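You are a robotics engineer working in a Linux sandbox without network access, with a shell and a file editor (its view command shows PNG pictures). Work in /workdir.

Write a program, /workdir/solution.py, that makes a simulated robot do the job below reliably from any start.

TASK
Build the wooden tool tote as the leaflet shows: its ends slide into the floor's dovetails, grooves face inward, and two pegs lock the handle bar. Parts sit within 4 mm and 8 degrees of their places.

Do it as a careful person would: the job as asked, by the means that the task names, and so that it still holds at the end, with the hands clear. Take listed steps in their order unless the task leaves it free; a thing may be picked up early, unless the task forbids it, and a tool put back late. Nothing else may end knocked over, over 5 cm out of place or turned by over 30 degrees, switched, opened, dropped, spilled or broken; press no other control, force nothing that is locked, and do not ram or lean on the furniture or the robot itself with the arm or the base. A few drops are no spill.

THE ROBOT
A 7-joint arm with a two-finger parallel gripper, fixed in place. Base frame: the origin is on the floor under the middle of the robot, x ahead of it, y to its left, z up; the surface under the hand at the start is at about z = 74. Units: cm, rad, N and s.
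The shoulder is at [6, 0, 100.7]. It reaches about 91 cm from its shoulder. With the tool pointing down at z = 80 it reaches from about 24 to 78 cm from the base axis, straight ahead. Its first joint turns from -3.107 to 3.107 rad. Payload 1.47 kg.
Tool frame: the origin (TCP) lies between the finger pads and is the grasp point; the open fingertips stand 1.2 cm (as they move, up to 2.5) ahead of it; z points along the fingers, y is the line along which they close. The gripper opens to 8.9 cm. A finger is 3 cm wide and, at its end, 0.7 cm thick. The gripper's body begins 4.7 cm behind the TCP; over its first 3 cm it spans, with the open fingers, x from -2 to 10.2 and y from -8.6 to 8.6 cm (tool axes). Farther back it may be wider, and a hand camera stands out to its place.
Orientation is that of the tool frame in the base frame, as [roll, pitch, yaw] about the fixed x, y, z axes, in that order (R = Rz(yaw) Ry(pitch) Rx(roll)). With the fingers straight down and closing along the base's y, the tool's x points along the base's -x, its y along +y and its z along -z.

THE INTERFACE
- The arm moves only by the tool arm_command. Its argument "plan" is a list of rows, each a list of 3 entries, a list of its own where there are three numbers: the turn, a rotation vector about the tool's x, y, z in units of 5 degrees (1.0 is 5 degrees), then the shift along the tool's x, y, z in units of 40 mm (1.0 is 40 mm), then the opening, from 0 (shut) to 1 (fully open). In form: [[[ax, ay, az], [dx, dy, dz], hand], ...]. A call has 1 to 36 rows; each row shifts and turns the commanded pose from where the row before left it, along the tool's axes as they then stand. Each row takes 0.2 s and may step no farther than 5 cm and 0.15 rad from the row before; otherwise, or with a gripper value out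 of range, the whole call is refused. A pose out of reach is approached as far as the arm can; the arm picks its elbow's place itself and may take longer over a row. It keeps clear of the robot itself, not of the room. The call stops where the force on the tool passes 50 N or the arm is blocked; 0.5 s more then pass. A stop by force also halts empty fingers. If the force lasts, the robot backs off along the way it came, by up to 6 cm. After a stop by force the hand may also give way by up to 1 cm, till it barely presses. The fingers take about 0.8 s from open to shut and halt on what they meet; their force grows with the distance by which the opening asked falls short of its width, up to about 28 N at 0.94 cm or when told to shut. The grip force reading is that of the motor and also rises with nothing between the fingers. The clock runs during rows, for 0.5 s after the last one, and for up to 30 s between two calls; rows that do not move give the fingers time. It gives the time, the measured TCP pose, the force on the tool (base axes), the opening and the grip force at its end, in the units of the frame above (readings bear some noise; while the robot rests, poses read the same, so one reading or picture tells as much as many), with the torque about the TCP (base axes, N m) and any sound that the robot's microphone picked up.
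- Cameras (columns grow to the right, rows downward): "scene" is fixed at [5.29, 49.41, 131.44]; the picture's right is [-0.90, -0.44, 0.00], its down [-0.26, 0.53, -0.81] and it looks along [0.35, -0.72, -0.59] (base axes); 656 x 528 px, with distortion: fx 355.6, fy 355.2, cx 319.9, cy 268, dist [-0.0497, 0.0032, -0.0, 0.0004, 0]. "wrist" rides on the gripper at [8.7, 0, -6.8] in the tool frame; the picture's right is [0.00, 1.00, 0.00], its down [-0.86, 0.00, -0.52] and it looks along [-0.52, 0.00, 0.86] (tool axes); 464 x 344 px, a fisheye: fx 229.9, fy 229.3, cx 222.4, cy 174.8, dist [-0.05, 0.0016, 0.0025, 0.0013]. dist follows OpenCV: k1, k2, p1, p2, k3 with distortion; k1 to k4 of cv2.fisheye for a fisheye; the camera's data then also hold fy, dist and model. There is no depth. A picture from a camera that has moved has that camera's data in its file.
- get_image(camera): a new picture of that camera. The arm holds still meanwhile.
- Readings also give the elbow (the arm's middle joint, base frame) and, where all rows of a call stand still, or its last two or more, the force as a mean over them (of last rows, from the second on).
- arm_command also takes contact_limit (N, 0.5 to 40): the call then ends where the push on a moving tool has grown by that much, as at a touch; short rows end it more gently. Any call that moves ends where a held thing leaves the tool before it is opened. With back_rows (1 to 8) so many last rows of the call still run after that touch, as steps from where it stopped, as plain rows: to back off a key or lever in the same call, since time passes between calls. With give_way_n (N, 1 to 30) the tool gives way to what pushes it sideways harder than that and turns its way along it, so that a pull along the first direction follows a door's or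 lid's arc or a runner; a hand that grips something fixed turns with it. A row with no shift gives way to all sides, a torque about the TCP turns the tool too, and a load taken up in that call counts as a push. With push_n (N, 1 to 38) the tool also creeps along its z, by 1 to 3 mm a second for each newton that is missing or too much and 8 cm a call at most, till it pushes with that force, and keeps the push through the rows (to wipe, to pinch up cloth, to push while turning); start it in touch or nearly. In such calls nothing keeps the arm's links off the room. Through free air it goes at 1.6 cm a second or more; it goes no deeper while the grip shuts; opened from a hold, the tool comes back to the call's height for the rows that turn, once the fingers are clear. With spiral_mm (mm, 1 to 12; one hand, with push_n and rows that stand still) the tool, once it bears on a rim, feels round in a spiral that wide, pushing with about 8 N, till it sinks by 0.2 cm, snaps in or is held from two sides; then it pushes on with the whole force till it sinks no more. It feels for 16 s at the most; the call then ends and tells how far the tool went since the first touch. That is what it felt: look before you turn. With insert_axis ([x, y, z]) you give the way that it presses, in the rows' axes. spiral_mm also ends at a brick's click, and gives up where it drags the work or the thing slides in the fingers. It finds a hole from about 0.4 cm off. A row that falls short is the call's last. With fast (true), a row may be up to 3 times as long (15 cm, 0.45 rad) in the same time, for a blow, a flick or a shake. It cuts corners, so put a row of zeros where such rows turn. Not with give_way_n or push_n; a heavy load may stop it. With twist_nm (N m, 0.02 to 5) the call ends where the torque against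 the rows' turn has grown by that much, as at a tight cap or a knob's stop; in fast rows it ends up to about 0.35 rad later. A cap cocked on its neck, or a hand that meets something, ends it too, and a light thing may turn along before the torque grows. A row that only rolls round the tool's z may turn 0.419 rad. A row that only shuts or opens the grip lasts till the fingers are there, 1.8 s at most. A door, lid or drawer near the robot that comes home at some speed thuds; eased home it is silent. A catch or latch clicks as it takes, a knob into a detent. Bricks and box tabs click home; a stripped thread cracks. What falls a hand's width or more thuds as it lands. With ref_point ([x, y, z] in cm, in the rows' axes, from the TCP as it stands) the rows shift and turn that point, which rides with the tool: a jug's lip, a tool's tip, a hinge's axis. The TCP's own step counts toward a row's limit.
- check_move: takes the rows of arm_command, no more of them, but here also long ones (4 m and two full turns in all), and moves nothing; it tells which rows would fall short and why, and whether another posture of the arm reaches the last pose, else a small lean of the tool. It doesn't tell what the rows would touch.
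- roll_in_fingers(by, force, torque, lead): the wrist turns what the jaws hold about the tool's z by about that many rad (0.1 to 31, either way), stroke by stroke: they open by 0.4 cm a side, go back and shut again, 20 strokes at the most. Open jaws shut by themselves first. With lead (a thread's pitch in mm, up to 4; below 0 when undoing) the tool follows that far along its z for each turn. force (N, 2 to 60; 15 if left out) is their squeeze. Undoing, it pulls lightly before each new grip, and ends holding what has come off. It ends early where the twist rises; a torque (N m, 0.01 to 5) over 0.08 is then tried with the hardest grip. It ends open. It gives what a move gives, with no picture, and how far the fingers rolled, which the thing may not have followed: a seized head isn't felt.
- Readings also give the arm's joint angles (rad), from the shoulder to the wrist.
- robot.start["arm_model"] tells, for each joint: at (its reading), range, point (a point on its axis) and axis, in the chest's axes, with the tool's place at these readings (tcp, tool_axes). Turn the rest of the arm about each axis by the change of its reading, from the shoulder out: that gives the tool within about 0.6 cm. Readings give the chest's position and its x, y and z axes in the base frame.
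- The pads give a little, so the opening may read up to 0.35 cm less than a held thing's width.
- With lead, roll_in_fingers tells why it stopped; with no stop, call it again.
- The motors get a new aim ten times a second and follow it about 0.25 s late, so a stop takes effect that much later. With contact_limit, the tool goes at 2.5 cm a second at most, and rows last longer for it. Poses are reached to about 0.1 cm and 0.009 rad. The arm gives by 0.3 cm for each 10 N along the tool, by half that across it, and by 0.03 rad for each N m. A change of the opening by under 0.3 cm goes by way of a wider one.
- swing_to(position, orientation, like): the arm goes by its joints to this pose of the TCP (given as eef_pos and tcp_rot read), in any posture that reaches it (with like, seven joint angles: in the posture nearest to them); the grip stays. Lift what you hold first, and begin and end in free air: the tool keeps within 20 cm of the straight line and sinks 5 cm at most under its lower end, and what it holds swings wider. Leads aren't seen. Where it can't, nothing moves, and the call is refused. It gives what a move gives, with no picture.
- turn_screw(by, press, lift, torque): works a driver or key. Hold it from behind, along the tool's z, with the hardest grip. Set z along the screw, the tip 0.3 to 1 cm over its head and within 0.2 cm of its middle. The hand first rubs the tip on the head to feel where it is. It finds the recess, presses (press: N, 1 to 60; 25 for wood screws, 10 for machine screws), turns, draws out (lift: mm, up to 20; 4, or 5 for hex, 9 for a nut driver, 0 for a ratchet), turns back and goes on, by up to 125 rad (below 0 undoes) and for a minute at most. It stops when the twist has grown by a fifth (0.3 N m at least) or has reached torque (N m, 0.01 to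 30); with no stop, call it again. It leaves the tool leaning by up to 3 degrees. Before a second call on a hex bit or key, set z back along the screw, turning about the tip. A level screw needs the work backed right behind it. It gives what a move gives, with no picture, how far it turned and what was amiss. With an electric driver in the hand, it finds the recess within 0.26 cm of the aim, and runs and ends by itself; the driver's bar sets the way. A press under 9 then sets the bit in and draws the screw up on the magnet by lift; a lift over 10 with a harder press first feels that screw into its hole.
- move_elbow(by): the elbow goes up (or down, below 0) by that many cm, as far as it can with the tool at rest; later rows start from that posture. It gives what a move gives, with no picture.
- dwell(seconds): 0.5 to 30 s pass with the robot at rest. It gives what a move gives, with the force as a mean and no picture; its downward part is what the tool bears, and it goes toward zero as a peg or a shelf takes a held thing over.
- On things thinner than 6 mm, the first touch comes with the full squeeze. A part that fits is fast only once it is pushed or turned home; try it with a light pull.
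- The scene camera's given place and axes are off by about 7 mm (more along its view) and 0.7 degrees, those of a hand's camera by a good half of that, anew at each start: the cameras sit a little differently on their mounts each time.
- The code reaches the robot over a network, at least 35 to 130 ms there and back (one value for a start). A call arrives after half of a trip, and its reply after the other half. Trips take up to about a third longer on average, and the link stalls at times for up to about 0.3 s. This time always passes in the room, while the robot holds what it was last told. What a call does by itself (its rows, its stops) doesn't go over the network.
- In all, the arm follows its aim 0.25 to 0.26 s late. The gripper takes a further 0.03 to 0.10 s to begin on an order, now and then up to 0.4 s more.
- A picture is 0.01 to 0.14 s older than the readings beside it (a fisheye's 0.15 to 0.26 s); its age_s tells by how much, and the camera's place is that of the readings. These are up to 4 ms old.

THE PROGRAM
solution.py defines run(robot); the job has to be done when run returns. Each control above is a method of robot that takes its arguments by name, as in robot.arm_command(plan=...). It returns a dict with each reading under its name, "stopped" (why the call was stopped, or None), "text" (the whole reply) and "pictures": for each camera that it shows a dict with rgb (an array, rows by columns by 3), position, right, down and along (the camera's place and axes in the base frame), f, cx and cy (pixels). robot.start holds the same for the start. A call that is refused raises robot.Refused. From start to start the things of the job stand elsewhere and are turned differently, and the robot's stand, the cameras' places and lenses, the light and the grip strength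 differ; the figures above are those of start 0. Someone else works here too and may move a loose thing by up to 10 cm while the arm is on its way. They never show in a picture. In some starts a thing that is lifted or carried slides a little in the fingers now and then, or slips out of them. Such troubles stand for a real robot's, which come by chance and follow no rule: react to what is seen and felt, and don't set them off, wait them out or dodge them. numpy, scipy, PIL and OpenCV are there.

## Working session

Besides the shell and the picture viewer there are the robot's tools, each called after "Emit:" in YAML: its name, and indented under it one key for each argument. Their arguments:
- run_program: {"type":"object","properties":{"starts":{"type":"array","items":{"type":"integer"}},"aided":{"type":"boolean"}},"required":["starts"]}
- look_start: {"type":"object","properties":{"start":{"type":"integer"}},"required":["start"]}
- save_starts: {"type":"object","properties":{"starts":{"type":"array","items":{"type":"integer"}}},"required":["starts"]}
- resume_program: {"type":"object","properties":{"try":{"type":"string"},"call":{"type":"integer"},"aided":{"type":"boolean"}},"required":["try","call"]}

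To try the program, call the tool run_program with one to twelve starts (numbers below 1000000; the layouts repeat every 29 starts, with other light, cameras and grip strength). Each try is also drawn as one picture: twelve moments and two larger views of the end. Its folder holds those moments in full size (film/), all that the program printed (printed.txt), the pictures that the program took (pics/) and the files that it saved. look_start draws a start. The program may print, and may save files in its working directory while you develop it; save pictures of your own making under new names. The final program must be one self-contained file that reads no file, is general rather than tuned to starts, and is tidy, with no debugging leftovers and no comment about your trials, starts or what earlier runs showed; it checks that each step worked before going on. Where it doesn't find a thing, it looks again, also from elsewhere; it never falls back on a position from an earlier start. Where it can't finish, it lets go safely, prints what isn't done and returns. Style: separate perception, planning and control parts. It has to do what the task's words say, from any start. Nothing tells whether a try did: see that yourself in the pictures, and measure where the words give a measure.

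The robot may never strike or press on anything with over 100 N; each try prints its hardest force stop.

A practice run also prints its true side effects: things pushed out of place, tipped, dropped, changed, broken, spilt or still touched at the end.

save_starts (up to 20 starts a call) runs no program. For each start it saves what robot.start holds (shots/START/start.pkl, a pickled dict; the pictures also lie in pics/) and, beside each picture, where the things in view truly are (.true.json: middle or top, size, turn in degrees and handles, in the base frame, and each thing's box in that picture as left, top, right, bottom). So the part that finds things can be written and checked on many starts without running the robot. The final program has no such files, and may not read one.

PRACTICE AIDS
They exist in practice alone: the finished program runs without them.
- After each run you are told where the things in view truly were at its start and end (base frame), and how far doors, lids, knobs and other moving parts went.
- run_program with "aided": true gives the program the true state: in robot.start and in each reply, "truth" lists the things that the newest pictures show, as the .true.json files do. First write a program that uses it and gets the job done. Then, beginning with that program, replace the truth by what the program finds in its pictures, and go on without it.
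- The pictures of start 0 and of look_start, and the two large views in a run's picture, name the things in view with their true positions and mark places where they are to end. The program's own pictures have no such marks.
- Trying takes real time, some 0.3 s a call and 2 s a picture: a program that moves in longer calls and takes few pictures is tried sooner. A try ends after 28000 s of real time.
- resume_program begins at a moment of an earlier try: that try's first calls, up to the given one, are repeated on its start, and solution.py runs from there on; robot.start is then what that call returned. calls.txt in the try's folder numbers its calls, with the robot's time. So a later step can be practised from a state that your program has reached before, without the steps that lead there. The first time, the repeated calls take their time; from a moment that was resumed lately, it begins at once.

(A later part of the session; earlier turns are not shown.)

```bash
cd /workdir; cat src/2_perception.py
```

```text
# ======================================================================================
# Perception
# ======================================================================================

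# How far a frame may be off, as three shifts and three turns in its own axes.
ANYHOW = (0.7, 0.7, 0.7, 0.1, 0.1, 0.1)
NUDGED = (0.3, 0.3, 0.03, 0.0005, 0.0005, 0.006)
SEATED = (0.15, 0.15, 0.02, 0.005, 0.01, 0.01)
TILTED = (0.1, 0.08, 0.02, 0.003, 0.05, 0.003)
IN_STOPS = (0.04, 0.04, 0.004, 0.0005, 0.0005, 0.002)
IN_PLAY = (0.06, 0.06, 0.02, 0.003, 0.003, 0.002)
HELD_FAST = (0.03, 0.03, 0.02, 0.002, 0.002, 0.002)
STEADY = (0.05, 0.05, 0.05, 0.001, 0.001, 0.001)
SLID = (0.2, 0.03, 0.6, 0.002, 0.06, 0.002)

MODEL_ERROR = 0.09     # an edge that is seen within this distance, or within a pixel, counts as confirmed
LINE_WORTH = 3.0       # the points along one straight edge err together, so they count as this many at most


# The share of a body's edges that pictures confirm, and the amount confirmed less twice the amount denied.
Support = collections.namedtuple("Support", "share balance")

# A pose at which a part may lie, its support, and whether it would rest on something there.
Finding = collections.namedtuple("Finding", "rests balance share T")


def vertical_axes(T):
    return np.abs(T[2, :3]) > 0.9999


def resting(T):
    """How far a loose part at this pose on the board may be off. One that lies level only shifts and swivels."""
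    upright = vertical_axes(T)
    if not upright.any():
        return 0.3, 0.3, 0.3, 0.02, 0.02, 0.02
    return (*np.where(upright, 0.004, 0.3), *np.where(upright, 0.02, 0.001))


def lengthwise(part):
    """Poses along a long part, most of whose edges match wherever it is taken to be along them."""
    return [part.T @ shift(x) for x in np.linspace(-10.5, 10.5, 31) if part.shape.size[0] > 20]


def slid(grip, tool):
    """Poses of the grip frame in which the held part has sunk and swivelled between the pads."""
    down = unit(-tool[2, :3] * (1, 0, 1))
    return [shift(*(far * down)) @ grip.T @ turn("y", angle)
            for far, angle in itertools.product((0, 0.3, 0.6, 1, 1.5, 2.2, 3), range(-12, 13, 4))]


def levelled(T, shape, axis):
    """The pose turned about the shape's middle till one of its axes is vertical."""
    up, middle = np.copysign(1, T[2, axis]) * T[:3, axis], shift(*apply(T, shape.middle))
    tilt = unit(np.cross(up, (0, 0, 1))) * np.arccos(min(up[2], 1))
    return middle @ from_vector(np.r_[0, 0, 0, tilt]) @ inverse(middle) @ T


def settled(T, shape, degrees=10):
    """The pose made level and set on the nearest level surface, if it is so within the angle."""
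    if np.abs(T[2, :3]).max() < np.cos(np.radians(degrees)):
        return T
    T = levelled(T, shape, np.argmax(np.abs(T[2, :3])))
    rise = min(np.array(LEVELS) - apply(T, shape.corners)[:, 2].min(), key=abs)
    return shift(z=rise) @ T if abs(rise) < 0.3 else T


class Frame:
    """A pose given in a parent frame, and the shape that stands there, if any."""

    def __init__(self, T, parent=None, shape=None, name=""):
        self.T, self.parent, self.shape, self.name = T, parent, shape, name

    def chain(self):
        return (self.parent.chain() if self.parent else []) + [self]

    def world(self):
        return self.parent.world() @ self.T if self.parent else self.T

    def attach(self, parent):
        self.T, self.parent = inverse(parent.world()) @ self.world(), parent


class Camera(Frame):
    """A camera's frame, and by how many pixels its bright patches spread into dark ones."""
    spread = 0.0


def camera_pose(picture):
    U, _, V = np.linalg.svd(np.array([picture["right"], picture["down"], picture["along"]]).T)
    return pose(picture["position"], U @ V)


class View:
    """One picture, with the frame of its camera and the hand as it then stood."""

    def __init__(self, picture, camera, tool, opening):
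        self.camera, self.tool = camera, tool
        self.focal = np.array([picture["f"], picture["fy"]])
        self.centre = np.array([picture["cx"], picture["cy"]])
        self.dist = np.array(picture["dist"], float)
        self.fisheye = picture["model"] == "fisheye"
        self.hand = hand_shape(round(opening, 1), with_camera=not self.fisheye)
        self.rgb = picture["rgb"].astype(np.float32)
        self.tone = 16 * np.sqrt(self.rgb + 4)
        self.size = np.array(self.rgb.shape[1::-1])
        self.woodness = self._woodness()

    def _woodness(self):
        """From 0 for grey, blue or green to 1 for the colours of wood."""
        red, green, blue = cv2.split(np.log(cv2.GaussianBlur(self.rgb, (0, 0), 0.8) + 6))
        warm, rosy = red - blue, red - green
        grey = (np.abs(warm) < 0.3) & (green > 3.6) & (green < 5.4)
        warm, rosy = warm - np.median(warm[grey]), rosy - np.median(rosy[grey])
        return np.clip((warm - 0.12) / 0.15, 0, 1) * np.clip(rosy / 0.06, 0, 1)

    def pixels(self, q):
        """Projects points given in the camera's frame."""
        k, r = self.dist, np.hypot(q[..., 0], q[..., 1]) + 1e-9
        if self.fisheye:
            t = np.minimum(np.arctan2(r, q[..., 2]), 1.5)
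            bent = t * np.polyval([k[3], k[2], k[1], k[0], 1], t * t)
            return q[..., :2] * (bent / r)[..., None] * self.focal + self.centre
        z = np.maximum(q[..., 2], 0.5 * r)
        x, y = q[..., 0] / z, q[..., 1] / z
        r2 = x * x + y * y
        gain = np.polyval([k[4], k[1], k[0], 1], r2)
        return np.stack([x * gain + 2 * k[2] * x * y + k[3] * (r2 + 2 * x * x),
                         y * gain + 2 * k[3] * x * y + k[2] * (r2 + 2 * y * y)], -1) * self.focal + self.centre

    def project(self, points):
        return self.pixels(apply(inverse(self.camera.world()), points))

    def covers(self, uv):
        inside = np.all((uv > 4) & (uv < self.size - 5), axis=-1)
        return inside & (np.linalg.norm(uv - self.centre, axis=-1) < 0.95 * self.focal[0]) if self.fisheye else inside

    def sample(self, image, uv):
        """The image at pixel positions, given as an array of rows, columns and 2."""
        return cv2.remap(image, uv.astype(np.float32), None, cv2.INTER_CUBIC, borderMode=cv2.BORDER_REPLICATE)

    def nearest(self, image, uv):
        at = np.clip(np.rint(uv).astype(int), 0, self.size - 1)
        return image[at[..., 1], at[..., 0]]


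class Edges:
    """The edge points of one body that a view should show, and where it does show them."""

    def __init__(self, view, body, index):
        self.view, self.body = view, body
        self.points, self.lines = body.shape.points[index], body.shape.lines[index]
        T = body.world()
        self.uv = view.project(apply(T, self.points))
        step = view.project(apply(T, self.points + body.shape.steps[index])) - self.uv
        self.along = unit(step)
        self.normal = self.along[:, ::-1] * (1, -1)
        self.weight = np.minimum(np.linalg.norm(step, axis=1) / 5, 1)
        distance = np.linalg.norm(apply(T, self.points) - view.camera.world()[:3, 3], axis=1)
        self.slack = np.maximum(MODEL_ERROR * view.focal[0] / distance, 1)
        self.seen = self.uv
        self.found = np.zeros(len(index), bool)

    def search(self, reach):
        """Finds the strongest step in colour across each edge, within so many pixels."""
        s = np.arange(-reach - 1, reach + 1.01, 0.5)
        line = self.uv[:, None] + s[:, None] * self.normal[:, None]
        profile = sum(self.view.sample(self.view.tone, line + o * self.along[:, None]) for o in (-1.3, 0, 1.3)) / 3
        change = profile[:, 2:] - profile[:, :-2]
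        grey = change.mean(2, keepdims=True)
        g = np.linalg.norm(grey + 2 * (change - grey), axis=2)
        peaks = g[:, 1:-1] * (g[:, 1:-1] >= np.maximum(g[:, 2:], g[:, :-2]))
        i = (np.sqrt(peaks) * np.exp(-0.5 * (s[2:-2] / reach) ** 2)).argmax(1)
        rows = np.arange(len(g))
        a, b, c = g[rows, i], g[rows, i + 1], g[rows, i + 2]
        offset = s[i + 2] + np.clip(0.25 * (a - c) / np.minimum(a - 2 * b + c, -1e-6), -0.5, 0.5)
        light = (profile ** 2).mean(2)
        after, before = light[rows, np.minimum(i + 6, len(s) - 1)], light[rows, np.maximum(i - 2, 0)]
        self.contrast = (after - before) / (after + before)
        self.seen = self.uv + (offset + self.view.camera.spread * self.contrast)[:, None] * self.normal
        self.found = peaks[rows, i] > 5
        self.strength = np.minimum(peaks[rows, i] / 15, 1)

    def misses(self):
        return ((self.view.project(apply(self.body.world(), self.points)) - self.seen) * self.normal).sum(1)

    def slopes(self, frame):
        """How the misses change with a small motion of the frame, in its own axes."""
        sign = (frame in self.body.chain()) - (frame in self.view.camera.chain())
        if not sign:
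            return None
        F = frame.world()
        p = apply(self.body.world(), self.points)
        ahead = self.view.project(p[None] + 1e-3 * F[:3, :3].T[:, None]) - self.view.project(p)
        g = 1e3 * (ahead * self.normal).sum(2).T
        return sign * np.c_[g, np.cross(apply(inverse(F), p), g)]


class World:
    """What is known of the board, the parts and the cameras, and the means to match it with pictures."""

    def __init__(self):
        self.kit = Frame(shift(z=TABLE_Z + BOARD_THICKNESS))
        self.tool = Frame(pose())
        self.grip = Frame(pose(), self.tool, name="grip")
        self.wrist_camera = Camera(CAMERA_MOUNT, self.tool)
        self.scene_camera = None
        self.board = Frame(pose(), self.kit, BOARD, "board")
        self.fittings = Frame(pose(), self.kit, FITTINGS, "fittings")
        self.floor = Frame(pose(), self.kit, FLOOR, "floor")
        self.parts = {name: Frame(T, self.kit, shape, name) for name, (shape, T) in RACKS.items()}
        self.missing = set()

    def bodies(self):
        return [b for b in (self.board, self.fittings, self.floor, *self.parts.values()) if b not in self.missing]

    def place_of(self, frame):
        """A frame's pose on the board."""
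        return inverse(self.kit.T) @ frame.world()

    def room(self, without, leeway=0.0):
        """The free space that is left by all known bodies but one and by the leaflet, set back by the leeway."""
        solids = [(body.shape, self.place_of(body)) for body in self.bodies() if body is not without]
        return Room(-BOARD_THICKNESS, solids + [(LEAFLET_SPACE, shift(y=leeway))])

    def view(self, picture, tool, opening):
        if picture["model"] != "fisheye":
            self.scene_camera = self.scene_camera or Camera(camera_pose(picture))
            return View(picture, self.scene_camera, tool, opening)
        finer_axes = camera_pose(picture)[:3, :3] @ CAMERA_MOUNT[:3, :3].T
        return View(picture, self.wrist_camera, pose(tool[:3, 3], finer_axes), opening)

    def in_sight(self, view, points, blockers):
        """Which points, given in the base frame, the view shows."""
        self.tool.T = view.tool
        eye = view.camera.world()[:3, 3]
        index = np.flatnonzero(view.covers(view.project(points)))
        for solid, T, grow in [(view.hand, view.tool, 0.12)] + [(b.shape, b.world(), -0.015) for b in blockers]:
            back = inverse(T)
            index = index[~solid.hides(apply(back, points[index]), apply(back, eye), grow)]
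        return index

    def edges(self, view, bodies, reach):
        """Looks for the bodies' edges near where they should be."""
        self.tool.T = view.tool
        result = []
        for body in bodies:
            index = self.in_sight(view, apply(body.world(), body.shape.points), self.bodies())
            if len(index):
                result.append(Edges(view, body, index))
                result[-1].search(reach)
        if result and reach <= 3:
            self._mute_crowded(result)
        return result

    @staticmethod
    def _mute_crowded(edges):
        """Edges that run side by side within a few pixels blur into one."""
        uv, normal = np.vstack([e.uv for e in edges]), np.vstack([e.normal for e in edges])
        i, j = cKDTree(uv).query_pairs(4.0, output_type="ndarray").T
        apart = np.abs(((uv[i] - uv[j]) * normal[i]).sum(1))
        close = (apart > 0.4) & (apart < 2.5) & (np.abs((normal[i] * normal[j]).sum(1)) > 0.9)
        scale = np.ones(len(uv))
        scale[np.r_[i[close], j[close]]] = 0.1
        for e, part in zip(edges, np.split(scale, np.cumsum([len(e.uv) for e in edges])[:-1])):
            e.weight = e.weight * part

    def fit(self, views, free, bodies=None, reaches=(6, 3, 2), expected=None):
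        """Moves the free frames till the bodies' edges lie on those in the views.

        free gives each frame's uncertainty about its expected pose: three shifts and three turns in
        its own axes. Returns the support that the views give to each body.
        """
        frames = list(free)
        prior = [(expected or {}).get(f, f.T) for f in frames]
        stiffness = 1 / np.concatenate([free[f] for f in frames]) ** 2
        for reach in reaches:
            matches = [e for view in views for e in self.edges(view, bodies or self.bodies(), reach)]
            rows = [self._equations(e, frames) for e in matches]
            if not rows:
                break
            J, miss, weight = (np.concatenate(column) for column in zip(*rows))
            away = np.concatenate([to_vector(inverse(T) @ f.T) for T, f in zip(prior, frames)])
            step = np.zeros(len(away))
            for softness in np.geomspace(reach / 2, reach / 5, 8):
                w = weight / (1 + ((miss + J @ step) / softness) ** 2) / 0.6 ** 2
                step = -np.linalg.solve((J.T * w) @ J + np.diag(stiffness), (J.T * w) @ miss + stiffness * away)
            for f, change in zip(frames, step.reshape(-1, 6)):
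                f.T = f.T @ from_vector(change)
        return self._support(matches)

    def refit(self, views, frame, part, uncertainty, starts, gain=0.0):
        """Matches a part's edges anew from several poses of a frame, in case they have caught on the wrong ones.

        The best match is kept if it raises the share of confirmed edges by the gain. Returns the part's support.
        """
        start = frame.T
        old = self._support([e for view in views for e in self.edges(view, [part], 2)])[part]
        matches = []
        for T, reaches in itertools.product(starts, ((8, 4, 2, 2), (3, 2))):
            frame.T = T
            matches.append((self.fit(views, {frame: uncertainty}, [part], reaches)[part], frame.T))
        new, T = max(matches, key=lambda match: match[0].balance - 3 * gap(start, match[1]), default=(old, start))
        support, frame.T = (new, T) if new.balance > old.balance + 6 and new.share > old.share + gain else (old, start)
        return support

    def lean_of(self, end, views):
        """How far the window of a seated end is off its slot; 0 where the views show too little of it."""
        seated = end.T
        tilted = [seated @ turn("y", angle) for angle in np.linspace(-9, 9, 13)]
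        support = self.refit(views, end, end, TILTED, tilted, gain=0.1)
        window, end.T = apply(end.T, (0, 0, WINDOW_Z[1])), seated
        return abs(abs(window[0]) - SLOT_X) if support.balance > 15 else 0.0

    def _equations(self, edges, frames):
        self.tool.T = edges.view.tool
        slopes = [edges.slopes(f) for f in frames]
        J = np.hstack([np.zeros((len(edges.uv), 6)) if s is None else s for s in slopes])
        weight = edges.weight * edges.found * edges.strength
        shared_error = np.bincount(edges.lines, weight)[edges.lines] / LINE_WORTH
        return J, edges.misses(), weight / (1 + shared_error)

    def _support(self, matches):
        totals = {}
        for e in matches:
            self.tool.T = e.view.tool
            good = e.found & (np.abs(e.misses()) < e.slack)
            totals[e.body] = totals.get(e.body, 0) + np.array([e.weight @ good, e.weight.sum()])
        support = {body: Support(good / (total + 2), good - 2 * (total - good)) for body, (good, total) in totals.items()}
        return collections.defaultdict(lambda: Support(0.0, 0.0), support)

    def learn_spread(self, views):
        """Measures how far the camera of these views puts edges to their dark side."""
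        matches = [e for view in views for e in self.edges(view, self.bodies(), 2)]
        shifted = total = 0.0
        for e in matches:
            self.tool.T = e.view.tool
            miss = e.misses()
            weight = e.weight * e.found * (np.abs(miss) < 1.2) * e.contrast
            shifted, total = shifted + weight @ miss, total + weight @ e.contrast
        views[0].camera.spread += shifted / (total + 5)

    def guess_kit(self, views):
        """The board's pose that best explains where the views show wood, and how well it does."""
        heights, z = np.arange(0.6, 14, 1.8), self.kit.T[2, 3]

        def lattice(reach):
            axis = np.arange(-reach, reach + 1.0)
            return np.stack(np.meshgrid(heights, axis, axis, indexing="ij")[::-1], -1)

        cells = lattice(42)
        wooden = [b for b in self.bodies() if b is not self.board and b.shape is not BAR]
        distance = np.min([b.shape.distance(apply(inverse(b.T), cells)) for b in wooden], axis=0)
        wood = distance < 0.3
        bare = (distance > 1.5) & (BOARD.distance(cells) < 1)
        pattern = (wood / wood.sum() - bare / bare.sum()).astype(np.float32)

        room, evidence = lattice(120) + (0, 0, z), 0
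        for view in views:
            self.tool.T = view.tool
            uv = view.project(room)
            evidence = evidence + (view.nearest(view.woodness, uv) - 0.3) * view.covers(uv) / len(views)
        evidence = evidence.astype(np.float32)

        def best_at(angle):
            M = cv2.getRotationMatrix2D((42, 42), -float(angle), 1)
            score = sum(cv2.matchTemplate(e, cv2.warpAffine(p, M, p.shape), cv2.TM_CCORR)
                        for e, p in zip(evidence, pattern))
            y, x = np.unravel_index(score.argmax(), score.shape)
            return score[y, x], x - 78.0, y - 78.0, angle

        rough = max(best_at(angle) for angle in range(0, 360, 5))[3]
        score, x, y, angle = max(best_at(angle) for angle in rough + np.arange(-4, 4.1, 0.5))
        return score, shift(x, y, z) @ turn("z", angle)


class Clues:
    """What a view shows that no known body explains, mapped onto the board's plane as seen from the camera."""
    CORNER, PIXEL, SIZE, BINS = np.array([-56.0, -34.0]), 0.2, np.array([560, 340]), 8

    def __init__(self, world, view):
        plane = np.moveaxis(np.indices(self.SIZE), 0, -1) * self.PIXEL + self.CORNER
        plane = np.dstack([plane, np.zeros(self.SIZE)])
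        rays = apply(world.kit.T, plane.reshape(-1, 3))

        def mask(index):
            return ndimage.binary_erosion(np.isin(np.arange(len(rays)), index).reshape(self.SIZE))

        in_view = mask(world.in_sight(view, rays, []))
        bare = mask(world.in_sight(view, rays, [body for body in world.bodies() if body is not world.board]))
        self.eye = world.place_of(view.camera)[:3, 3]
        uv = view.project(rays).reshape(*self.SIZE, 2)
        wood = 2 * view.nearest(view.woodness, uv) - 1
        self.wood = bare * np.where(BOARD.distance(plane) < 2, wood, np.minimum(wood, 0))

        tone = view.sample(view.tone, uv)
        du, dv = (cv2.Sobel(tone, cv2.CV_32F, *order) / 4 for order in ((0, 1), (1, 0)))
        strength = np.minimum(np.sqrt((du ** 2 + dv ** 2).sum(2)) / 40, 1)
        direction = np.arctan2(2 * (du * dv).sum(2), (du ** 2 - dv ** 2).sum(2)) / 2 + np.pi / 2
        known = np.zeros((self.BINS, *self.SIZE), bool)
        for body in world.bodies():
            index = world.in_sight(view, apply(body.world(), body.shape.points), world.bodies())
            T, points, steps = world.place_of(body), body.shape.points[index], body.shape.steps[index]
            known[self._edge_cells(apply(T, points), apply(T, points + steps))] = True
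        known = ndimage.maximum_filter(known, (3, 4, 4), mode="wrap")
        self.edges = np.array([strength * np.maximum(np.cos(2 * (direction - k * np.pi / self.BINS)), 0) ** 3
                               for k in range(self.BINS)]) * ~known
        self.edges = (ndimage.gaussian_filter(self.edges, (0, 0.8, 0.8)) - 0.15) * in_view * ~known

    def _spots(self, points):
        rays = points - self.eye
        return (self.eye[:2] + rays[..., :2] * self.eye[2] / np.maximum(-rays[..., 2:], 1) - self.CORNER) / self.PIXEL

    def _cells(self, spots):
        return tuple(np.moveaxis(np.clip((spots + 0.5).astype(int), 0, self.SIZE - 1), -1, 0))

    def _edge_cells(self, points, next_points):
        spots = self._spots(points)
        step = self._spots(next_points) - spots
        bins = np.rint(np.arctan2(step[..., 1], step[..., 0]) * self.BINS / np.pi).astype(int) % self.BINS
        return (bins, *self._cells(spots))

    def wood_at(self, points):
        """1 where the view shows new wood, -1 where it shows none, 0 where it cannot tell."""
        return self.wood[self._cells(self._spots(points))]

    def scores(self, T, shape, surface):
        """How much of the new wood and the new edges a shape would account for at each of the poses."""
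        eye = np.einsum("nji,nj->ni", T[:, :3, :3], self.eye - T[:, :3, 3])
        points, normals = surface
        area = np.maximum((unit(eye[:, None] - points) * normals).sum(-1), 0) / np.linalg.norm(normals, axis=1).sum()
        some = slice(None, None, max(1, len(shape.points) // 90))
        ends = shape.points[some], shape.points[some] + shape.steps[some]
        facing = np.einsum("npd,pfd->npf", eye[:, None] - ends[0], shape.faces[some]).max(-1) > 0
        edges = self.edges[self._edge_cells(apply(T, ends[0]), apply(T, ends[1]))]
        return (self.wood_at(apply(T, points)) * area).sum(1) + (edges * facing).mean(1)


class Search:
    """Finds a missing part however it lies, given views and some poses that it had lately."""

    def __init__(self, world, part, views, trail):
        self.world, self.part, self.views, self.trail = world, part, views, np.array(trail)
        self.room = world.room(part)
        self.random = np.random.default_rng(len(views))
        self.surface = part.shape.surface(100)
        self.hull = np.vstack([self.surface[0], part.shape.corners[::3]])
        self.clues = [Clues(world, view) for view in views if view.fisheye]

    def _scores(self, T):
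        afloat_or_sunk = np.maximum(np.abs(self.room.clearance(T, self.hull, order=0)) - 0.3, 0)
        return np.mean([c.scores(T, self.part.shape, self.surface) for c in self.clues], axis=0) - 0.04 * afloat_or_sunk

    def _guesses(self, count):
        """Resting poses at new wood or near the trail, turned as on the trail or with some face about level."""
        random, shape = self.random, self.part.shape
        cells = np.mgrid[-40:40:0.7, -19:17:0.7, 0.3:12:0.7].reshape(3, -1).T
        odds = np.maximum(sum(c.wood_at(cells) for c in self.clues) - 1, 1e-6) ** 2
        at_wood = cells[random.choice(len(cells), count, p=odds / odds.sum())]
        trail = self.trail[random.integers(len(self.trail), size=count)]
        near_trail = apply(trail, [shape.middle])[:, 0] + random.normal(size=(count, 3)) * random.choice((1, 4), (count, 1))
        level = (Rotation.from_rotvec(np.outer(random.uniform(0, 2 * np.pi, count), (0, 0, 1)))
                 * Rotation.create_group("O")[random.integers(24, size=count)])
        kept, from_wood = random.random((2, count, 1)) < np.array([0.3, 0.5])[:, None, None]
        rotations = Rotation.from_quat(np.where(kept, Rotation.from_matrix(trail[:, :3, :3]).as_quat(), level.as_quat()))
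        rotations = Rotation.from_rotvec(random.normal(size=(count, 3)) * random.choice((0.01, 0.1, 0.5), (count, 1))) * rotations
        anchors = np.where(from_wood, self.hull[random.integers(len(self.hull), size=count)], shape.middle)
        return self.room.lowered(poses(np.where(from_wood, at_wood, near_trail) - rotations.apply(anchors), rotations), self.hull)

    def _climb(self, T, tries=30):
        """Improves each pose by ever smaller random steps; returns them with the best first."""
        shape, count = self.part.shape, len(T) * tries
        for size in np.geomspace(1, 0.06, 22):
            steps = self.random.normal(size=(count, 6)) * size * (self.random.random((count, 6)) < 0.5)
            steps[::tries] = 0
            moves = poses(steps[:, :3], Rotation.from_rotvec(steps[:, 3:] * 2.5 / shape.size.max()))
            trials = np.repeat(T, tries, axis=0) @ shift(*shape.middle) @ moves @ shift(*-shape.middle)
            scores = self._scores(trials).reshape(len(T), tries)
            T = trials[np.arange(len(T)) * tries + scores.argmax(1)]
        return T[np.argsort(-scores.max(1))]

    def _candidates(self):
        shape, guesses = self.part.shape, self._guesses(40000)
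        scores = np.concatenate([self._scores(batch) for batch in np.split(guesses, 40)])
        flips = [pose()] + [shape.turned(axis, 180) for axis in "xyz"]
        found = []
        for T in self._climb(guesses[np.argsort(-scores)[:60]]):
            if len(found) < 20 and all(gap(T, other) > 1.5 for other in found):
                found += [T @ flip for flip in flips]
        return found + [T @ shape.turned("x", 90) for T in found[::4] if shape is BAR]

    def _tried(self, T, uncertainty, reaches=(7, 4, 3, 2)):
        """Matches the part's edges from a pose."""
        part = self.part
        part.T = T
        support = self.world.fit(self.views, {part: uncertainty}, [part], reaches)[part]
        return Finding(abs(self.room.clearance(part.T, part.shape.skin)) < 0.35, support.balance, support.share, part.T)

    def run(self, likely):
        """Tries the best candidates and the likely poses; keeps the best and tells whether it convinces.

        A level pose is preferred to a tilted one that the pictures do not support clearly better.
        """
        world, part, merit = self.world, self.part, operator.attrgetter("rests", "balance")
        part.parent = world.kit
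        world.missing.discard(part)
        findings = sorted((self._tried(T, ANYHOW) for T in self._candidates() + likely), key=merit)
        part.T = findings[-1].T
        world.refit(self.views, part, part, ANYHOW, lengthwise(part))
        best = self._tried(part.T, ANYHOW)
        starts = [settled(T, part.shape, 20) for T in [finding.T for finding in (best, *findings[-8:])] + likely]
        level = [self._tried(T, resting(T), reaches) for T in starts if vertical_axes(T).any()
                 for reaches in ((7, 4, 3, 2), (3, 2))]
        best = max((finding for finding in level if finding.rests and finding.balance > 0.55 * best.balance
                    and (finding.share > best.share - 0.04 or finding.balance > best.balance - 4)), key=merit, default=best)
        part.T = best.T
        if not (best.rests and best.share > 0.7 and best.balance > 8):
            world.missing.add(part)
        return part not in world.missing
```

```bash
cd /workdir; cat src/3_control.py
```

```text
# ======================================================================================
# Control
# ======================================================================================

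class Slipped(Trouble):
    """The held part has left the fingers."""


class Arm:
    """Moves the tool along straight legs and keeps track of the pose that it was told to hold.

    A leg is a goal pose and the length of the steps towards it; a step takes 0.2 s.
    """

    def __init__(self, robot):
        self.robot = robot
        self._note(robot.start)
        self.aim = self.tool
        self.trail = collections.deque([self.aim], maxlen=10)
        self.hand = min(self.opening / FULL_OPENING, 1.0)
        self.held_width = 0.0

    def _note(self, reply):
        self.reply = reply
        self.tool = pose(reply["eef_pos"], Rotation.from_euler("xyz", reply["tcp_rot"]).as_matrix())
        self.opening = reply["width"]
        self.settled = False

    def _check_grip(self):
        if self.opening < self.held_width - 0.45:
            self.held_width = 0.0
            raise Slipped("it slipped in the fingers")

    def _aims(self, legs):
        aims = [self.aim]
        for goal, step in legs:
            start = aims[-1]
            way = to_vector(inverse(start) @ goal)
            count = max(np.linalg.norm(way[:3]) / step, np.linalg.norm(way[3:]) / min(0.14, 0.045 * step), 1)
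            aims += [between(start, goal, share) for share in np.linspace(0, 1, int(np.ceil(count)) + 1)[1:]]
        return aims

    def _rows(self, aims):
        steps = [to_vector(inverse(a) @ b) for a, b in zip(aims, aims[1:])]
        return [[(s[3:] / np.radians(5)).tolist(), (s[:3] / 4).tolist(), self.hand] for s in steps]

    def _send(self, aims, **options):
        self._note(self.robot.arm_command(plan=self._rows(aims), **options))
        arrived = not self.reply["stopped"] and gap(aims[-1], self.tool) < 1.5
        self.aim, self.settled = aims[-1], arrived and gap(aims[-2], aims[-1]) < 0.1
        if "push_n" in options:
            self.aim = self.tool
        elif not arrived:
            passed = [between(a, b, share) for a, b in zip(aims, aims[1:]) for share in np.linspace(0, 1, 11)]
            self.aim = min(passed, key=lambda T: gap(T, self.tool))
            if gap(self.aim, self.tool) > 0.4:
                self.aim = self.tool
        self.trail.extend(aims[:np.argmin([gap(T, self.aim) for T in aims]) + 1])
        self._check_grip()
        return arrived

    def reaches(self, goals):
        """Whether the arm could go through the poses from where it is."""
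        aims = [self.aim] + [T for T, after in zip(goals, goals[1:]) if gap(T, after) > 0.01] + goals[-1:]
        try:
            return "fall short" not in self.robot.check_move(plan=self._rows(aims))["text"]
        except self.robot.Refused:
            return False

    def attempt(self, *legs, **options):
        """Follows the legs; tells whether the tool got to their end."""
        aims = self._aims(legs)
        return all(self._send(aims[i:i + 37], **options) for i in range(0, len(aims) - 1, 36))

    def move(self, *legs, **options):
        if not self.attempt(*legs, **options):
            raise Trouble(f"the arm was stopped ({self.reply['stopped'] or 'out of reach'})")

    def easing(self, goal, start=None, step=2.0):
        """Legs that reach the goal slowly, since the joints then come to rest nearest to their aims."""
        start = self.aim if start is None else start
        far = gap(start, goal)
        legs = [(between(goal, start, rest / far), s) for rest, s in ((1.2, step), (0.3, 0.3)) if far > 1.2 * rest]
        return legs + [(goal, 0.06)]

    def trim(self):
        """Takes up the offset between the aim and the tool, which is in free air, but for the joints' backlash."""
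        self.aim = between(self.aim, self.tool, 1 - 0.1 / max(gap(self.aim, self.tool), 0.2))

    def back_off(self):
        """Goes a little way back along the way it came."""
        self.attempt((next((T for T in reversed(self.trail) if gap(T, self.aim) > 0.8), self.trail[0]), 0.4))

    def feel_round(self, way, force, width):
        """Bears on a rim along a direction in the base frame and circles till the held part sinks."""
        self.attempt((self.aim, 1), push_n=force, spiral_mm=10 * width, insert_axis=(way @ self.aim[:3, :3]).tolist())

    def swing(self, goal, joints):
        """Goes to a pose in a posture like the given one, or else straight there."""
        angles = Rotation.from_matrix(goal[:3, :3]).as_euler("xyz")
        try:
            self._note(self.robot.swing_to(position=goal[:3, 3].tolist(), orientation=angles.tolist(), like=joints))
            self.aim = goal if gap(goal, self.tool) < 0.5 else self.tool
        except self.robot.Refused:
            self.attempt((goal, 3))

    def prepare_opening(self, width):
        """The fingers go to this width during the next move."""
        self.hand, self.held_width = float(np.clip(width / FULL_OPENING, 0, 1)), 0.0

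    def set_opening(self, width):
        self.prepare_opening(width)
        self.attempt((self.aim, 1))

    def grip(self, width):
        """Shuts the fingers; tells whether they hold something of about this width."""
        self.set_opening(0)
        self.held_width = self.opening if abs(self.opening - width) < 0.3 + 0.12 * width else 0.0
        return self.held_width > 0

    def picture(self, camera):
        if not self.settled:
            self._note(self.robot.dwell(seconds=0.5))
            self.settled = True
            self._check_grip()
        return self.robot.get_image(camera=camera)["pictures"][camera]
```

```bash
cd /workdir; cat src/4_planning.py
```

```text
# ======================================================================================
# Planning
# ======================================================================================

SHOULDER = np.array([6.0, 0.0, 100.7])
ARM_LENGTH = 64.9      # from the shoulder to the wrist, stretched out
WRIST_OFFSET = (24.7, 7.6)    # from the TCP to the wrist, along the tool and across it
CLEAR_Z = 19.5         # at this height over the board the empty hand clears the tote
DOWN = np.array([0.0, 0.0, -1.0])
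FINGER_PLAY = 1.3      # how much wider than a part the fingers open
SAG = 1.2              # how far a carried part may slide in the fingers without touching anything

# Where the parts belong, in the floor's frame and in the leaflet's order.
SEATS = {
    "first end": shift(SLOT_X, 0, FLOOR_TOP - TAIL_HEIGHT),
    "second end": shift(-SLOT_X, 0, FLOOR_TOP - TAIL_HEIGHT) @ turn("z", 180),
    "first side": shift(0, GROOVE_Y, 0.3) @ turn("z", 180),
    "second side": shift(0, -GROOVE_Y, 0.3),
    "first divider": shift(5.5, 0, FLOOR_TOP),
    "second divider": shift(0, 0, FLOOR_TOP),
    "third divider": shift(-5.5, 0, FLOOR_TOP),
    "handle bar": shift(0, 0, 12.7),
    "first peg": shift(PEG_HOLE_X, 0, 13.7 - PEG_SHANK),
    "second peg": shift(-PEG_HOLE_X, 0, 13.7 - PEG_SHANK),
}
ENDS = ("first end", "second end")

# The ends slide easily in their dovetails, so they are looked over once more before the bar goes in.
STEPS = (*list(SEATS)[:7], *ENDS, *list(SEATS)[7:])

# The parts that take each kind of part, and the height on it at which they first meet.
TAKERS = {SIDE: (ENDS, 7.2), DIVIDER: (("first side", "second side"), 5.6), BAR: (ENDS, 0.0),
          PEG: (("handle bar",), PEG_SHANK)}

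# The half turns that leave a part the same.
SYMMETRIES = {END: "", SIDE: "", DIVIDER: "xyz", BAR: "xyz", PEG: "z"}

# How deep a part goes into its rack.
RACK_DEPTH = {END: 2.4, SIDE: 2.2, DIVIDER: 1.8, BAR: 0.0, PEG: 2.0}

# Where there is room to lay a part down: x, y and the level.
OPEN_SPOTS = [(0, 0, FLOOR_TOP), (-3, -11, 0), (-3, 11, 0), (26, 0, 0), (-27, 1, 0), (27, 11, 0)]

# How the parts can be pinched: the axis across the fingers, the width, the points between the pads,
# and whether that holds the part exactly enough to fit it.
PINCHES = {
    END: [(0, 1.2, [(0, 0, 10.3)], True), (0, 1.2, [(0, y, 3) for y in (-3.5, 3.5)], False),
          (1, 6.0, [(0, 0, 13.2)], False)],
    SIDE: [(1, 1.0, [(x, 0, z) for x in (-8, -2, 2, 8) for z in (1.8, 5.4)], True),
           (2, 7.2, [(x, 0, 3.6) for x in (-8, -2, 2, 8)], False)],
    DIVIDER: [(0, 0.8, [(0, y, z) for y in (-3.5, -2.5, 0, 2.5, 3.5) for z in (1.1, 4.57)], True),
              (2, 5.67, [(0, y, 2.83) for y in (-3.5, -2, 0, 2, 3.5)], False)],
    BAR: [(axis, 2.0, [(x, 0, 0) for x in (-8, -6, -3, 3, 6, 8)], True) for axis in (1, 2)],
    PEG: [(0, 1.16, [(0, 0, 4.75)], True), (0, 1.16, [(0, 0, 3.6), (0, 0, 2.2)], False),
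          (1, 2.36, [(0, 0, 4.3), (0, 0, 5.0)], False), (2, 4.97, [(0, 0, 2.48)], False)],
}


def downward(x, y, z, facing=90, lean=0):
    """A tool pose that points down, with the camera towards the heading `facing` and the fingers leaning that way."""
    return shift(x, y, z) @ turn("z", facing) @ turn("x", 180) @ turn("y", lean)


SURVEY_POSES = [downward(0, 0, 25), downward(-20, 0, 21, 90, 20), downward(-10, -2, 19.5, 10),
                downward(4, 0, 9, 0), downward(4, 0, 9, 90, -15), downward(2, 0, 9, 180), downward(22, -2, 19.5)]
REVIEW_POSES = [downward(9, -5, 22, 135, 20), downward(-9, -5, 22, 45, 20), downward(0, -3, 25, 90, 10)]


def lookout(azimuth):
    """A pose in the base frame, high over the table, from which to look for the board."""
    return turn("z", azimuth) @ downward(42, 0, TABLE_Z + 38, 0, 20)


def search_poses(near):
    """Rounds of tool poses from which to look for a part: around a point, over the whole board, then obliquely."""
    x, y = np.clip(near[0], -26, 26), np.clip(near[1], -10, 6)
    return [[downward(x + 11, y - 2, 23, 160, 20), downward(x, y - 7, 23, 90, 20), downward(x - 11, y - 2, 23, 20, 20)],
            [downward(u, -8, 27, 90, 25) for u in (-24, 0, 24)],
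            [downward(x - 14, y - 8, 21, 45, 45), downward(x, y + 1, 21, 90, 0), downward(x + 14, y - 8, 21, 135, 45)]]


def ready_joints(goal):
    """A posture with the elbow up for a tool pose that points down."""
    azimuth = np.arctan2(*(goal[:2, 3] - SHOULDER[:2])[::-1])
    roll = (azimuth - np.radians(heading(goal)) + np.pi) % (2 * np.pi) - np.pi
    return [float(azimuth), -0.4, 0.0, 2.1, 0.0, 1.3, float(roll)]


def namings(shape):
    return [pose()] + [shape.turned(axis, 180) for axis in SYMMETRIES[shape]]


def seat_of(part, world):
    """Where the part belongs on the board, given how the parts that take it really stand."""
    seat = world.floor.T @ SEATS[part.name]
    if part.shape not in TAKERS:
        return seat
    names, height = TAKERS[part.shape]
    joints = []
    for name in names:
        there, joint = SEATS[name], apply(SEATS[part.name], (0, 0, height))
        if len(names) == 2:
            across = np.argmax(np.abs(there[:2, 3]))
            joint[across] = there[across, 3]
        joints.append((apply(world.floor.T, joint), apply(world.place_of(world.parts[name]) @ inverse(there), joint)))
    planned, real = np.array(joints).transpose(1, 0, 2)
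    span, offsets = planned[-1] - planned[0], real - planned
    yaw = np.cross(span, offsets[-1] - offsets[0])[2] / max(span @ span, 1)
    mean = offsets.mean(0) * {BAR: (0, 1, 0), PEG: (1, 1, 1)}.get(part.shape, (1, 1, 0))
    return shift(*mean) @ pose(seat[:3, 3], turn("z", np.degrees(yaw))[:3, :3] @ seat[:3, :3])


def misfit(part, seat, world):
    """The shift of the part's middle from a seat, and its turn in degrees."""
    T = min((world.place_of(part) @ naming for naming in namings(part.shape)), key=lambda T: gap(T, seat))
    return (apply(T, part.shape.middle) - apply(seat, part.shape.middle),
            np.degrees(np.linalg.norm(to_vector(inverse(seat) @ T)[3:])))


class Joint:
    """A straight way by which a part goes to a goal.

    The rims are the distances from the goal at which the part enters something. The gate is the point
    where it first does so, and the part comes to the way's mouth from `aside`.
    """

    def __init__(self, goal, way, rims, gate=None, aside=(0, 0, 0)):
        self.goal, self.way, self.rims = goal, np.array(way, float), rims
        self.depth = max(rims, default=0)
        self.mouth = self.short_by(self.depth + 0.8)
        self.gate = self.mouth[:3, 3] if gate is None else gate
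        self.start = shift(*aside) @ self.mouth

    def short_by(self, distance):
        return shift(*(-distance * self.way)) @ self.goal

    def left(self, T):
        return (self.goal[:3, 3] - T[:3, 3]) @ self.way

    def holds(self, T):
        """Whether a part at the pose has entered already."""
        on_way = self.short_by(self.left(T))
        off = apply(T @ inverse(on_way), self.gate) - self.gate
        turned = np.linalg.norm(to_vector(inverse(on_way) @ T)[3:])
        return -5 < self.left(T) < self.depth and turned < 0.5 and np.linalg.norm(np.cross(off, self.way)) < 0.6

    def left_for(self, shape, T):
        """How far a part at the pose has still to go, however its frame is named; None if it has not entered."""
        return next((self.left(T @ naming) for naming in namings(shape) if self.holds(T @ naming)), None)

    def poses_from(self, left):
        return np.array([self.short_by(distance) for distance in np.linspace(left, 0, 2 + int(abs(left) / 2))])


def joint_of(part, world, halfway=False):
    """The way into the part's seat. The bar needs a new grip `halfway`, where it balances in the first end."""
    seat = seat_of(part, world)
    if part.shape is END:
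        way = world.floor.T[:3, 1]
        return Joint(shift(z=0.08) @ seat, way, (9.9,), seat[:3, 3] - 5 * way, (0, 0, 1.4))
    if part.shape is BAR:
        line = shift(z=0.15) @ seat
        goal, rims = (line @ shift(SLOT_X), (15.9,)) if halfway else (line, (27.4, 4.4))
        return Joint(goal, -line[:3, 0], rims, apply(line, (SLOT_X, 0, 0)), (1, 0, 0))
    if part.shape is PEG:
        return Joint(shift(z=1.65) @ seat, DOWN, (1.65,), aside=(1.6 * np.sign(seat[0, 3]), 0, 0.7))
    joint = Joint(shift(z=0.1) @ seat, DOWN, (7.1, 4.35, 1.4) if part.shape is SIDE else (5.6,))
    place = world.place_of(part)
    if part.shape is SIDE and joint.holds(place) and joint.left(place) < joint.rims[1]:
        # Once in the grooves, a side takes the ends along; what counts then is that it clears the floor's edge.
        return Joint(world.floor.T @ SEATS[part.name] @ shift(0, -0.05, 0.1), DOWN, joint.rims)
    return joint


def press_pose(seat):
    """Where the shut fingertips touch a peg that is home, clear of the end beside it."""
    x, y, z = apply(seat, (0, 0, PEG.high[2] + 0.1 + fingertip_lead(0)))
    return downward(x + 0.3 * np.sign(x), y, z)


def blocks(other, part, joint, world):
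    """Whether another part lies in the way that a part takes into its joint."""
    way = np.r_[joint.poses_from(joint.left(joint.mouth)), [joint.start]]
    return other.shape.distance(apply(inverse(world.place_of(other)) @ way, part.shape.skin)).min() < 1.2


def rack_joints(shape, room, on_end=False):
    """The ways into the free racks for a shape; a plate can also stand on end in them."""
    stances = [pose()]
    if on_end:
        stances = [shape.turned("xyz"[np.argmin(shape.size)], angle) for angle in (90, -90) if shape in (SIDE, DIVIDER)]
    joints = []
    for (kind, rack), stance, half_turn in itertools.product(RACKS.values(), stances, (0, 180)):
        if kind is shape and room.clearance(rack, [shape.middle]) > 0.3:
            lowest = apply(stance, shape.corners)[:, 2].min() - shape.low[2]
            goal = shift(z=0.1 - lowest) @ rack @ turn("z", half_turn) @ stance
            if room.clearance(goal, shape.skin) > -0.15:
                joints.append(Joint(goal, DOWN, (RACK_DEPTH[shape],)))
    return joints


def lying_joints(shape, room):
    """The ways to lay a part down: on top of an empty rack, where the fingers get well round it, or on the board."""
    spots = [(*rack[:2, 3], RACK_DEPTH[kind], heading(rack) + 90 * (kind is not SIDE), 180)
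             for kind, rack in RACKS.values() if kind in (END, SIDE, DIVIDER) and shape in (SIDE, DIVIDER)]
    spots += [(x, y, z, 0, 45) for x, y, z in OPEN_SPOTS]
    stances = [turn("x", face) if shape in (SIDE, BAR) else turn("z", 90) @ turn("y", face) for face in (90, -90)]
    stances += [turn("x", edge) for edge in (76, -76) if shape is PEG]
    joints = []
    for (x, y, z, along, step), stance in itertools.product(spots, stances):
        lying = stance @ shift(*-shape.middle)
        for yaw in range(0, 360, step):
            goal = shift(x, y, z - apply(lying, shape.corners)[:, 2].min()) @ turn("z", along + yaw) @ lying
            if room.clearance(shift(z=0.6) @ goal, shape.skin) > 0.5:
                joints.append(Joint(goal, DOWN, ()))
    return joints


@functools.lru_cache(maxsize=None)
def grips_of(shape):
    """For each pinch, a stack of tool poses in the part's frame, the width and whether it is fit for the joints."""
    grips = []
    for axis, width, points, exact in PINCHES[shape]:
        closing, depth = [turn("z", -90), pose(), turn("x", 90)][axis], shift(z=1.2 - fingertip_lead(width))
        grips.append((np.array([shift(*point) @ closing @ turn("y", angle) @ turn("z", flip) @ depth
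                                for point, angle, flip in itertools.product(points, range(0, 360, 15), (0, 180))]),
                      width, exact))
    return grips


def tool_poses(c):
    """The poses for rows of position, facing and two tilts."""
    rotations = Rotation.from_rotvec(c[:, 3:4] * (0, 0, 1)) * Rotation.from_rotvec(np.c_[c[:, 4:], np.zeros(len(c))])
    return poses(c[:, :3], rotations * Rotation.from_rotvec((np.pi, 0, 0)))


def leg_poses(a, b, cm, rad):
    """Poses from one set of tool coordinates to another, at most so far apart."""
    count = max(np.linalg.norm(b[:3] - a[:3]) / cm, np.linalg.norm(b[3:] - a[3:]) / rad, 1)
    return tool_poses(np.linspace(a, b, int(np.ceil(count)) + 1)[1:])


# A way to move a part: how its frame is renamed, the tool's pose in that frame, the width held,
# the shift from which the tool comes in, and the joint to which the part goes.
Move = collections.namedtuple("Move", "naming grip width run_up joint")


class Planner:
    """Chooses grips and ways for the hand that keep clear of all known things but the part to be moved."""
    MARGIN = 1.1

    def __init__(self, world, part=None, leeway=0.0):
        self.room, self.part = world.room(part, leeway), part
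        self.place = part and world.place_of(part)
        self.shoulder = apply(inverse(world.kit.T), SHOULDER)

    def in_reach(self, T):
        """For each of a stack of tool poses, whether the arm is long enough for it."""
        back = T[:, :3, 3] - WRIST_OFFSET[0] * T[:, :3, 2] - self.shoulder
        along = (back * T[:, :3, 2]).sum(1)
        across = np.linalg.norm(np.cross(back, T[:, :3, 2]), axis=1)
        return np.hypot(along, across - WRIST_OFFSET[1]) < ARM_LENGTH - 1

    def coordinates(self, T):
        """Position, facing and tilts of a tool pose. The facing is counted so that the wrist keeps off its stop."""
        R = Rotation.from_matrix(T[:3, :3] * (1, -1, -1))
        ahead = np.arctan2(*(T[:2, 3] - self.shoulder[:2])[::-1])
        facing = (2 * np.arctan2(*R.as_quat()[2:]) - ahead + np.pi) % (2 * np.pi) - np.pi + ahead
        return np.r_[T[:3, 3], facing, (Rotation.from_rotvec((0, 0, -facing)) * R).as_rotvec()[:2]]

    @staticmethod
    def _corners(path):
        """Poses along a path of tool coordinates; each corner comes twice, so that the arm does not cut it."""
        legs = [leg_poses(a, b, np.inf, 0.6) for a, b in zip(path, path[1:]) if np.abs(a - b).max() > 1e-6]
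        return [T for leg in legs for T in (*leg, leg[-1])]

    def overpass(self, start, goal, opening):
        """A way for the empty hand over everything."""
        a, b = self.coordinates(start), self.coordinates(goal)
        for z in np.arange(CLEAR_Z, 40, 2):
            high_a, high_b = (np.r_[c[:2], max(c[2], z), c[3:]] for c in (a, b))
            if self.room.clearance(leg_poses(high_a, high_b, 1.5, 0.1), hand_shape(opening).skin, 0).min() > 1.4:
                return self._corners([a, high_a, high_b, b])
        raise Trouble("there is no free way for the hand")

    def load(self, grip, width, sag=SAG):
        """Points on the hand and on the held part, in the tool's frame, with room for the part to slide so far."""
        part = apply(inverse(grip), self.part.shape.skin)
        return np.vstack([hand_shape(width).skin[::2], part[::2], part + (0, 0, sag)])

    def clear_above(self, T, load):
        """The tool pose raised till its load is clear of everything."""
        for rise in np.arange(0, 18, 0.25):
            if self.room.clearance(shift(z=rise) @ T, load, 0) > self.MARGIN:
                return shift(z=rise) @ T
        raise Trouble("there is no room above it")

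    def route(self, start, goal, load):
        """A free way for the loaded hand that is short, low and well inside the board, as poses after the start."""
        a, b = self.coordinates(start), self.coordinates(self.clear_above(goal, load))
        rises = (0, 1.5, 3, 5, 8, 11, 14, 18)
        stops = [tuple(a[:2]), tuple(b[:2]), *itertools.product(range(-32, 33, 8), (-11.5, -9.5, -7, 0, 7, 9.5, 11.5))]
        paths = np.array([[a, (*a[:2], za, *a[3:]), (a[0], y if square else a[1], za, *a[3:]), (x, y, za, *turned),
                           (x, y, zb, *turned), (*b[:2], zb, *b[3:]), b]
                          for za, zb, (x, y), turned, square in
                          itertools.product(a[2] + rises, b[2] + rises, stops, (a[3:], b[3:]), (False, True))])
        lengths = np.linalg.norm(np.diff(paths[..., :3], axis=1), axis=2)
        heights = (paths[:, 1:, 2] + paths[:, :-1, 2]) / 2 - min(a[2], b[2])
        outward = np.maximum(np.abs(paths[..., 1]) + np.ptp(apply(self.place, self.part.shape.corners)[:, 1]) / 2 - 13, 0)
        risks = 0.15 * heights + 0.7 * (outward[:, 1:] + outward[:, :-1])
        costs = (lengths * (1 + risks) + 2 * (lengths > 0.01)).sum(1)

        @functools.lru_cache(maxsize=None)
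        def free(p, q):
            leg = leg_poses(np.array(p), np.array(q), 0.9, 0.06)
            return self.in_reach(leg).all() and self.room.clearance(leg, load, 0).min() > self.MARGIN - 0.3

        for path in paths[np.argsort(costs)]:
            corners = [tuple(c) for c in path]
            if all(free(p, q) for p, q in zip(corners, corners[1:])):
                return self._corners(path)
        raise Trouble("there is no free way for it")

    def hand_fits(self, T, width):
        """For each of a stack of tool poses, whether the hand has room there, both shut on a width and opened."""
        skin = np.vstack([hand_shape(opening).skin for opening in (width, min(width + FINGER_PLAY, FULL_OPENING))])
        fingers = skin[:, 2] > -2
        return (self.room.clearance(T, skin[fingers]) > 0.12) & (self.room.clearance(T, skin[~fingers]) > 0.4) & self.in_reach(T)

    def _strain(self, T):
        """How awkward a tool pose is for the arm."""
        c = self.coordinates(T)
        ahead = np.arctan2(*(T[:2, 3] - self.shoulder[:2])[::-1])
        inward = max(-unit(T[:2, 3] - self.shoulder[:2]) @ T[:2, 2], 0)
        return c[4:] @ c[4:] + 0.01 * (c[3] - ahead) ** 4 + 0.3 * inward ** 2

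    def run_up(self, place, grip, width):
        """The shift that takes the opened hand off the part to where it can rise freely; or None."""
        shape, tool = self.part.shape, place @ grip
        hand, shifts = hand_shape(min(width + FINGER_PLAY, FULL_OPENING)).skin, []
        for way in (upward(tool), -tool[:3, 2]):
            tools = np.array([shift(*(back * way)) @ tool for back in range(16)])
            apart = shape.distance(apply(inverse(place) @ tools, hand)).min(1)
            length = np.argmax(apart > 1.4)
            above = np.array([shift(z=rise) @ tools[length] for rise in (0, 2, 4, 7, 10)])
            if (length and apart[:length].min() > 0.15 and self.hand_fits(np.r_[tools[1:length], above], width).all()
                    and shape.distance(apply(inverse(place) @ above, hand)).min() > 1):
                shifts.append(length * way)
        return min(shifts, key=np.linalg.norm, default=None)

    def _drawn_back(self, tools, width):
        """Those of the tool poses for which the hand finds room within 2 cm, each drawn back as far as it needs."""
        ways = np.array([upward(T) for T in tools]).reshape(-1, 3)
        raised = poses(2 * ways, Rotation.identity()) @ tools
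        fits = self.hand_fits(raised, width)
        tools, ways, raised = tools[fits], ways[fits], raised[fits]
        for step in (2, 1, 0.5, 0.25, 0.125, 0.06):
            lower = poses(-step * ways, Rotation.identity()) @ raised
            better = self.hand_fits(lower, width) & (lower[:, 2, 3] > tools[:, 2, 3] - 1e-6)
            raised[better] = lower[better]
        return raised

    def holds(self):
        """For each pinch, the grips that the hand can take on the part where it is, with enough of it on the pads."""
        holds = []
        for grips, width, exact in grips_of(self.part.shape):
            tools = self.place @ grips
            grips = inverse(self.place) @ self._drawn_back(tools[tools[:, 2, 2] < 0.05], width)
            pad = np.mgrid[-1.45:1.5:0.1, 0:1, -2.95:0:0.1].reshape(3, -1).T + (0, 0, fingertip_lead(width))
            areas = (self.part.shape.distance(apply(grips, pad)) < 0).sum(1) * 0.01
            holds.append((grips[areas > 0.3], areas[areas > 0.3], width, exact))
        return holds

    def _options(self, joints, exact_only, entered):
        """Joints, namings and grips with which the hand has room at both ends of the way, each with a cost."""
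        shape = self.part.shape
        for joint, naming, (grips, areas, width, exact) in itertools.product(joints, namings(shape), self.holds):
            place, grips = self.place @ naming, inverse(naming) @ grips
            if (exact_only and not exact) or (entered and not joint.holds(place)):
                continue
            index = np.flatnonzero((joint.goal @ grips)[:, 2, 2] < 0.05)
            for i in index[self.hand_fits(joint.goal @ grips[index], width)]:
                grip, tools = grips[i], (place @ grips[i], joint.goal @ grips[i])
                lever = sum(np.linalg.norm((T[:3, :3] @ (apply(grip, (0, 0, 1.2)) - shape.middle))[:2])
                            for T in (place, joint.goal))
                cost = sum(map(self._strain, tools)) + (0.02 + 0.04 / areas[i] ** 2) * lever + 0.01 * gap(*tools)
                yield cost + 0.5 * (shape is BAR and not tip_in_view(grip)), joint, naming, grip, width

    def moves(self, joints, exact_only, entered=False):
        """The ways to take the part into one of the joints, the easiest first."""
        for _, joint, naming, grip, width in sorted(self._options(joints, exact_only, entered), key=lambda o: o[0]):
            place = self.place @ naming
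            if self.hand_fits(joint.poses_from(joint.left(place if entered else joint.mouth)) @ grip, width).all():
                run_up = self.run_up(place, grip, width)
                if run_up is not None and self.run_up(joint.goal, grip, width) is not None:
                    yield Move(naming, grip, width, run_up, joint)

    def _behind(self, way):
        """Tool poses in the part's frame from which the shut fingertips push it along a direction, the best first."""
        shape, lead, ahead = self.part.shape, fingertip_lead(0), np.degrees(np.arctan2(way[1], way[0]))
        x, y, _ = apply(self.place, shape.middle)
        heights = apply(self.place, shape.corners)[:, 2]
        backs = poses(np.outer(np.arange(0, 20, 0.2), -way), Rotation.identity())
        tips = hand_shape(0).skin[hand_shape(0).skin[:, 2] > -1]
        for lean, facing, z in itertools.product((0, 20, -20, 40, -40), (90, 270, 0, 180), (0.35, 0.8, 1.5)):
            lowest = (1.6 * np.sign(lean), 0, -lead)
            grips = inverse(self.place) @ backs @ downward(x, y, heights.min() + z, ahead + facing, lean) @ shift(*lowest)
            apart = shape.distance(apply(grips, tips)).min(1)
            if apart.min() < -0.15 and apart[-1] > 0.4:
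                yield grips[np.flatnonzero(apart < 0.4)[-1] + 1]

    def _promise(self, place):
        """How good it would be to have pushed the part to a place, where it falls flat if it can."""
        shape = self.part.shape
        flat = self.room.lowered(levelled(place, shape, np.argmin(shape.size))[None], shape.skin)[0]
        x, y, z = apply(place, shape.middle)
        if apply(flat, shape.middle)[2] < z - 0.4:
            place = settled(shift(z=0.2) @ flat, shape)
        grips = sum(len(hold[0]) for hold in self.supposing(place).holds)
        return min(grips, 25) - 0.2 * gap(self.place, place) - max(abs(x) - 34, 0) - 2 * max(abs(y) - 11, 0)

    def pushes(self):
        """The ways to push the part off with the shut fingertips, the most promising first."""
        skin = self.part.shape.skin + np.linalg.solve(self.place[:3, :3], (0, 0, 0.3))
        ways, least = [], min(self.room.clearance(self.place, skin), 0) - 0.12
        for far, angle in itertools.product((2.5, 4.5, 7, 11), range(0, 360, 30)):
            way = np.array([shift(*apply(turn("z", angle), (x, 0, 0))) @ self.place for x in np.linspace(0, far, 22)])
            if self.room.clearance(way, skin).min() > least:
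                ways.append(way)
        for way in sorted(ways, key=lambda way: -self._promise(way[-1])):
            joint = Joint(way[-1], unit(way[-1, :3, 3] - way[0, :3, 3]), ())
            for grip in self._behind(joint.way):
                run_up = self.run_up(self.place, grip, 0) if self.hand_fits(way[::3] @ grip, 0).all() else None
                if run_up is not None:
                    yield Move(pose(), grip, 0, run_up, joint)

    def supposing(self, place):
        """A planner for the part at another place."""
        other = copy.copy(self)
        other.place = place
        vars(other).pop("holds", None)
        return other

    def outline(self, move, start, straight):
        """The main tool poses of a move, straight or carried, to try whether the arm reaches them; or none."""
        tool = self.place @ move.naming @ move.grip
        try:
            way = self.overpass(start, shift(*move.run_up) @ tool, move.width) + [tool]
            if not straight:
                load = self.load(move.grip, move.width)
                way += self.route(self.clear_above(tool, load), move.joint.start @ move.grip, load)
        except Trouble:
            return []
        return way + [move.joint.goal @ move.grip]


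def upward(tool):
    """The steepest direction in which the fingers can slide along the faces that they pinch."""
    return unit(-DOWN - tool[2, 1] * tool[:3, 1]) if abs(tool[2, 1]) < 0.9 else -tool[:3, 2]


def tip_in_view(grip):
    """Whether the wrist camera has the bar's leading tip before it, with this grip."""
    x, y, z = apply(inverse(grip @ CAMERA_MOUNT), (BAR.low[0] - 1.5, 0, 1))
    return np.hypot(x, y) < 0.85 * z and y < 0
```

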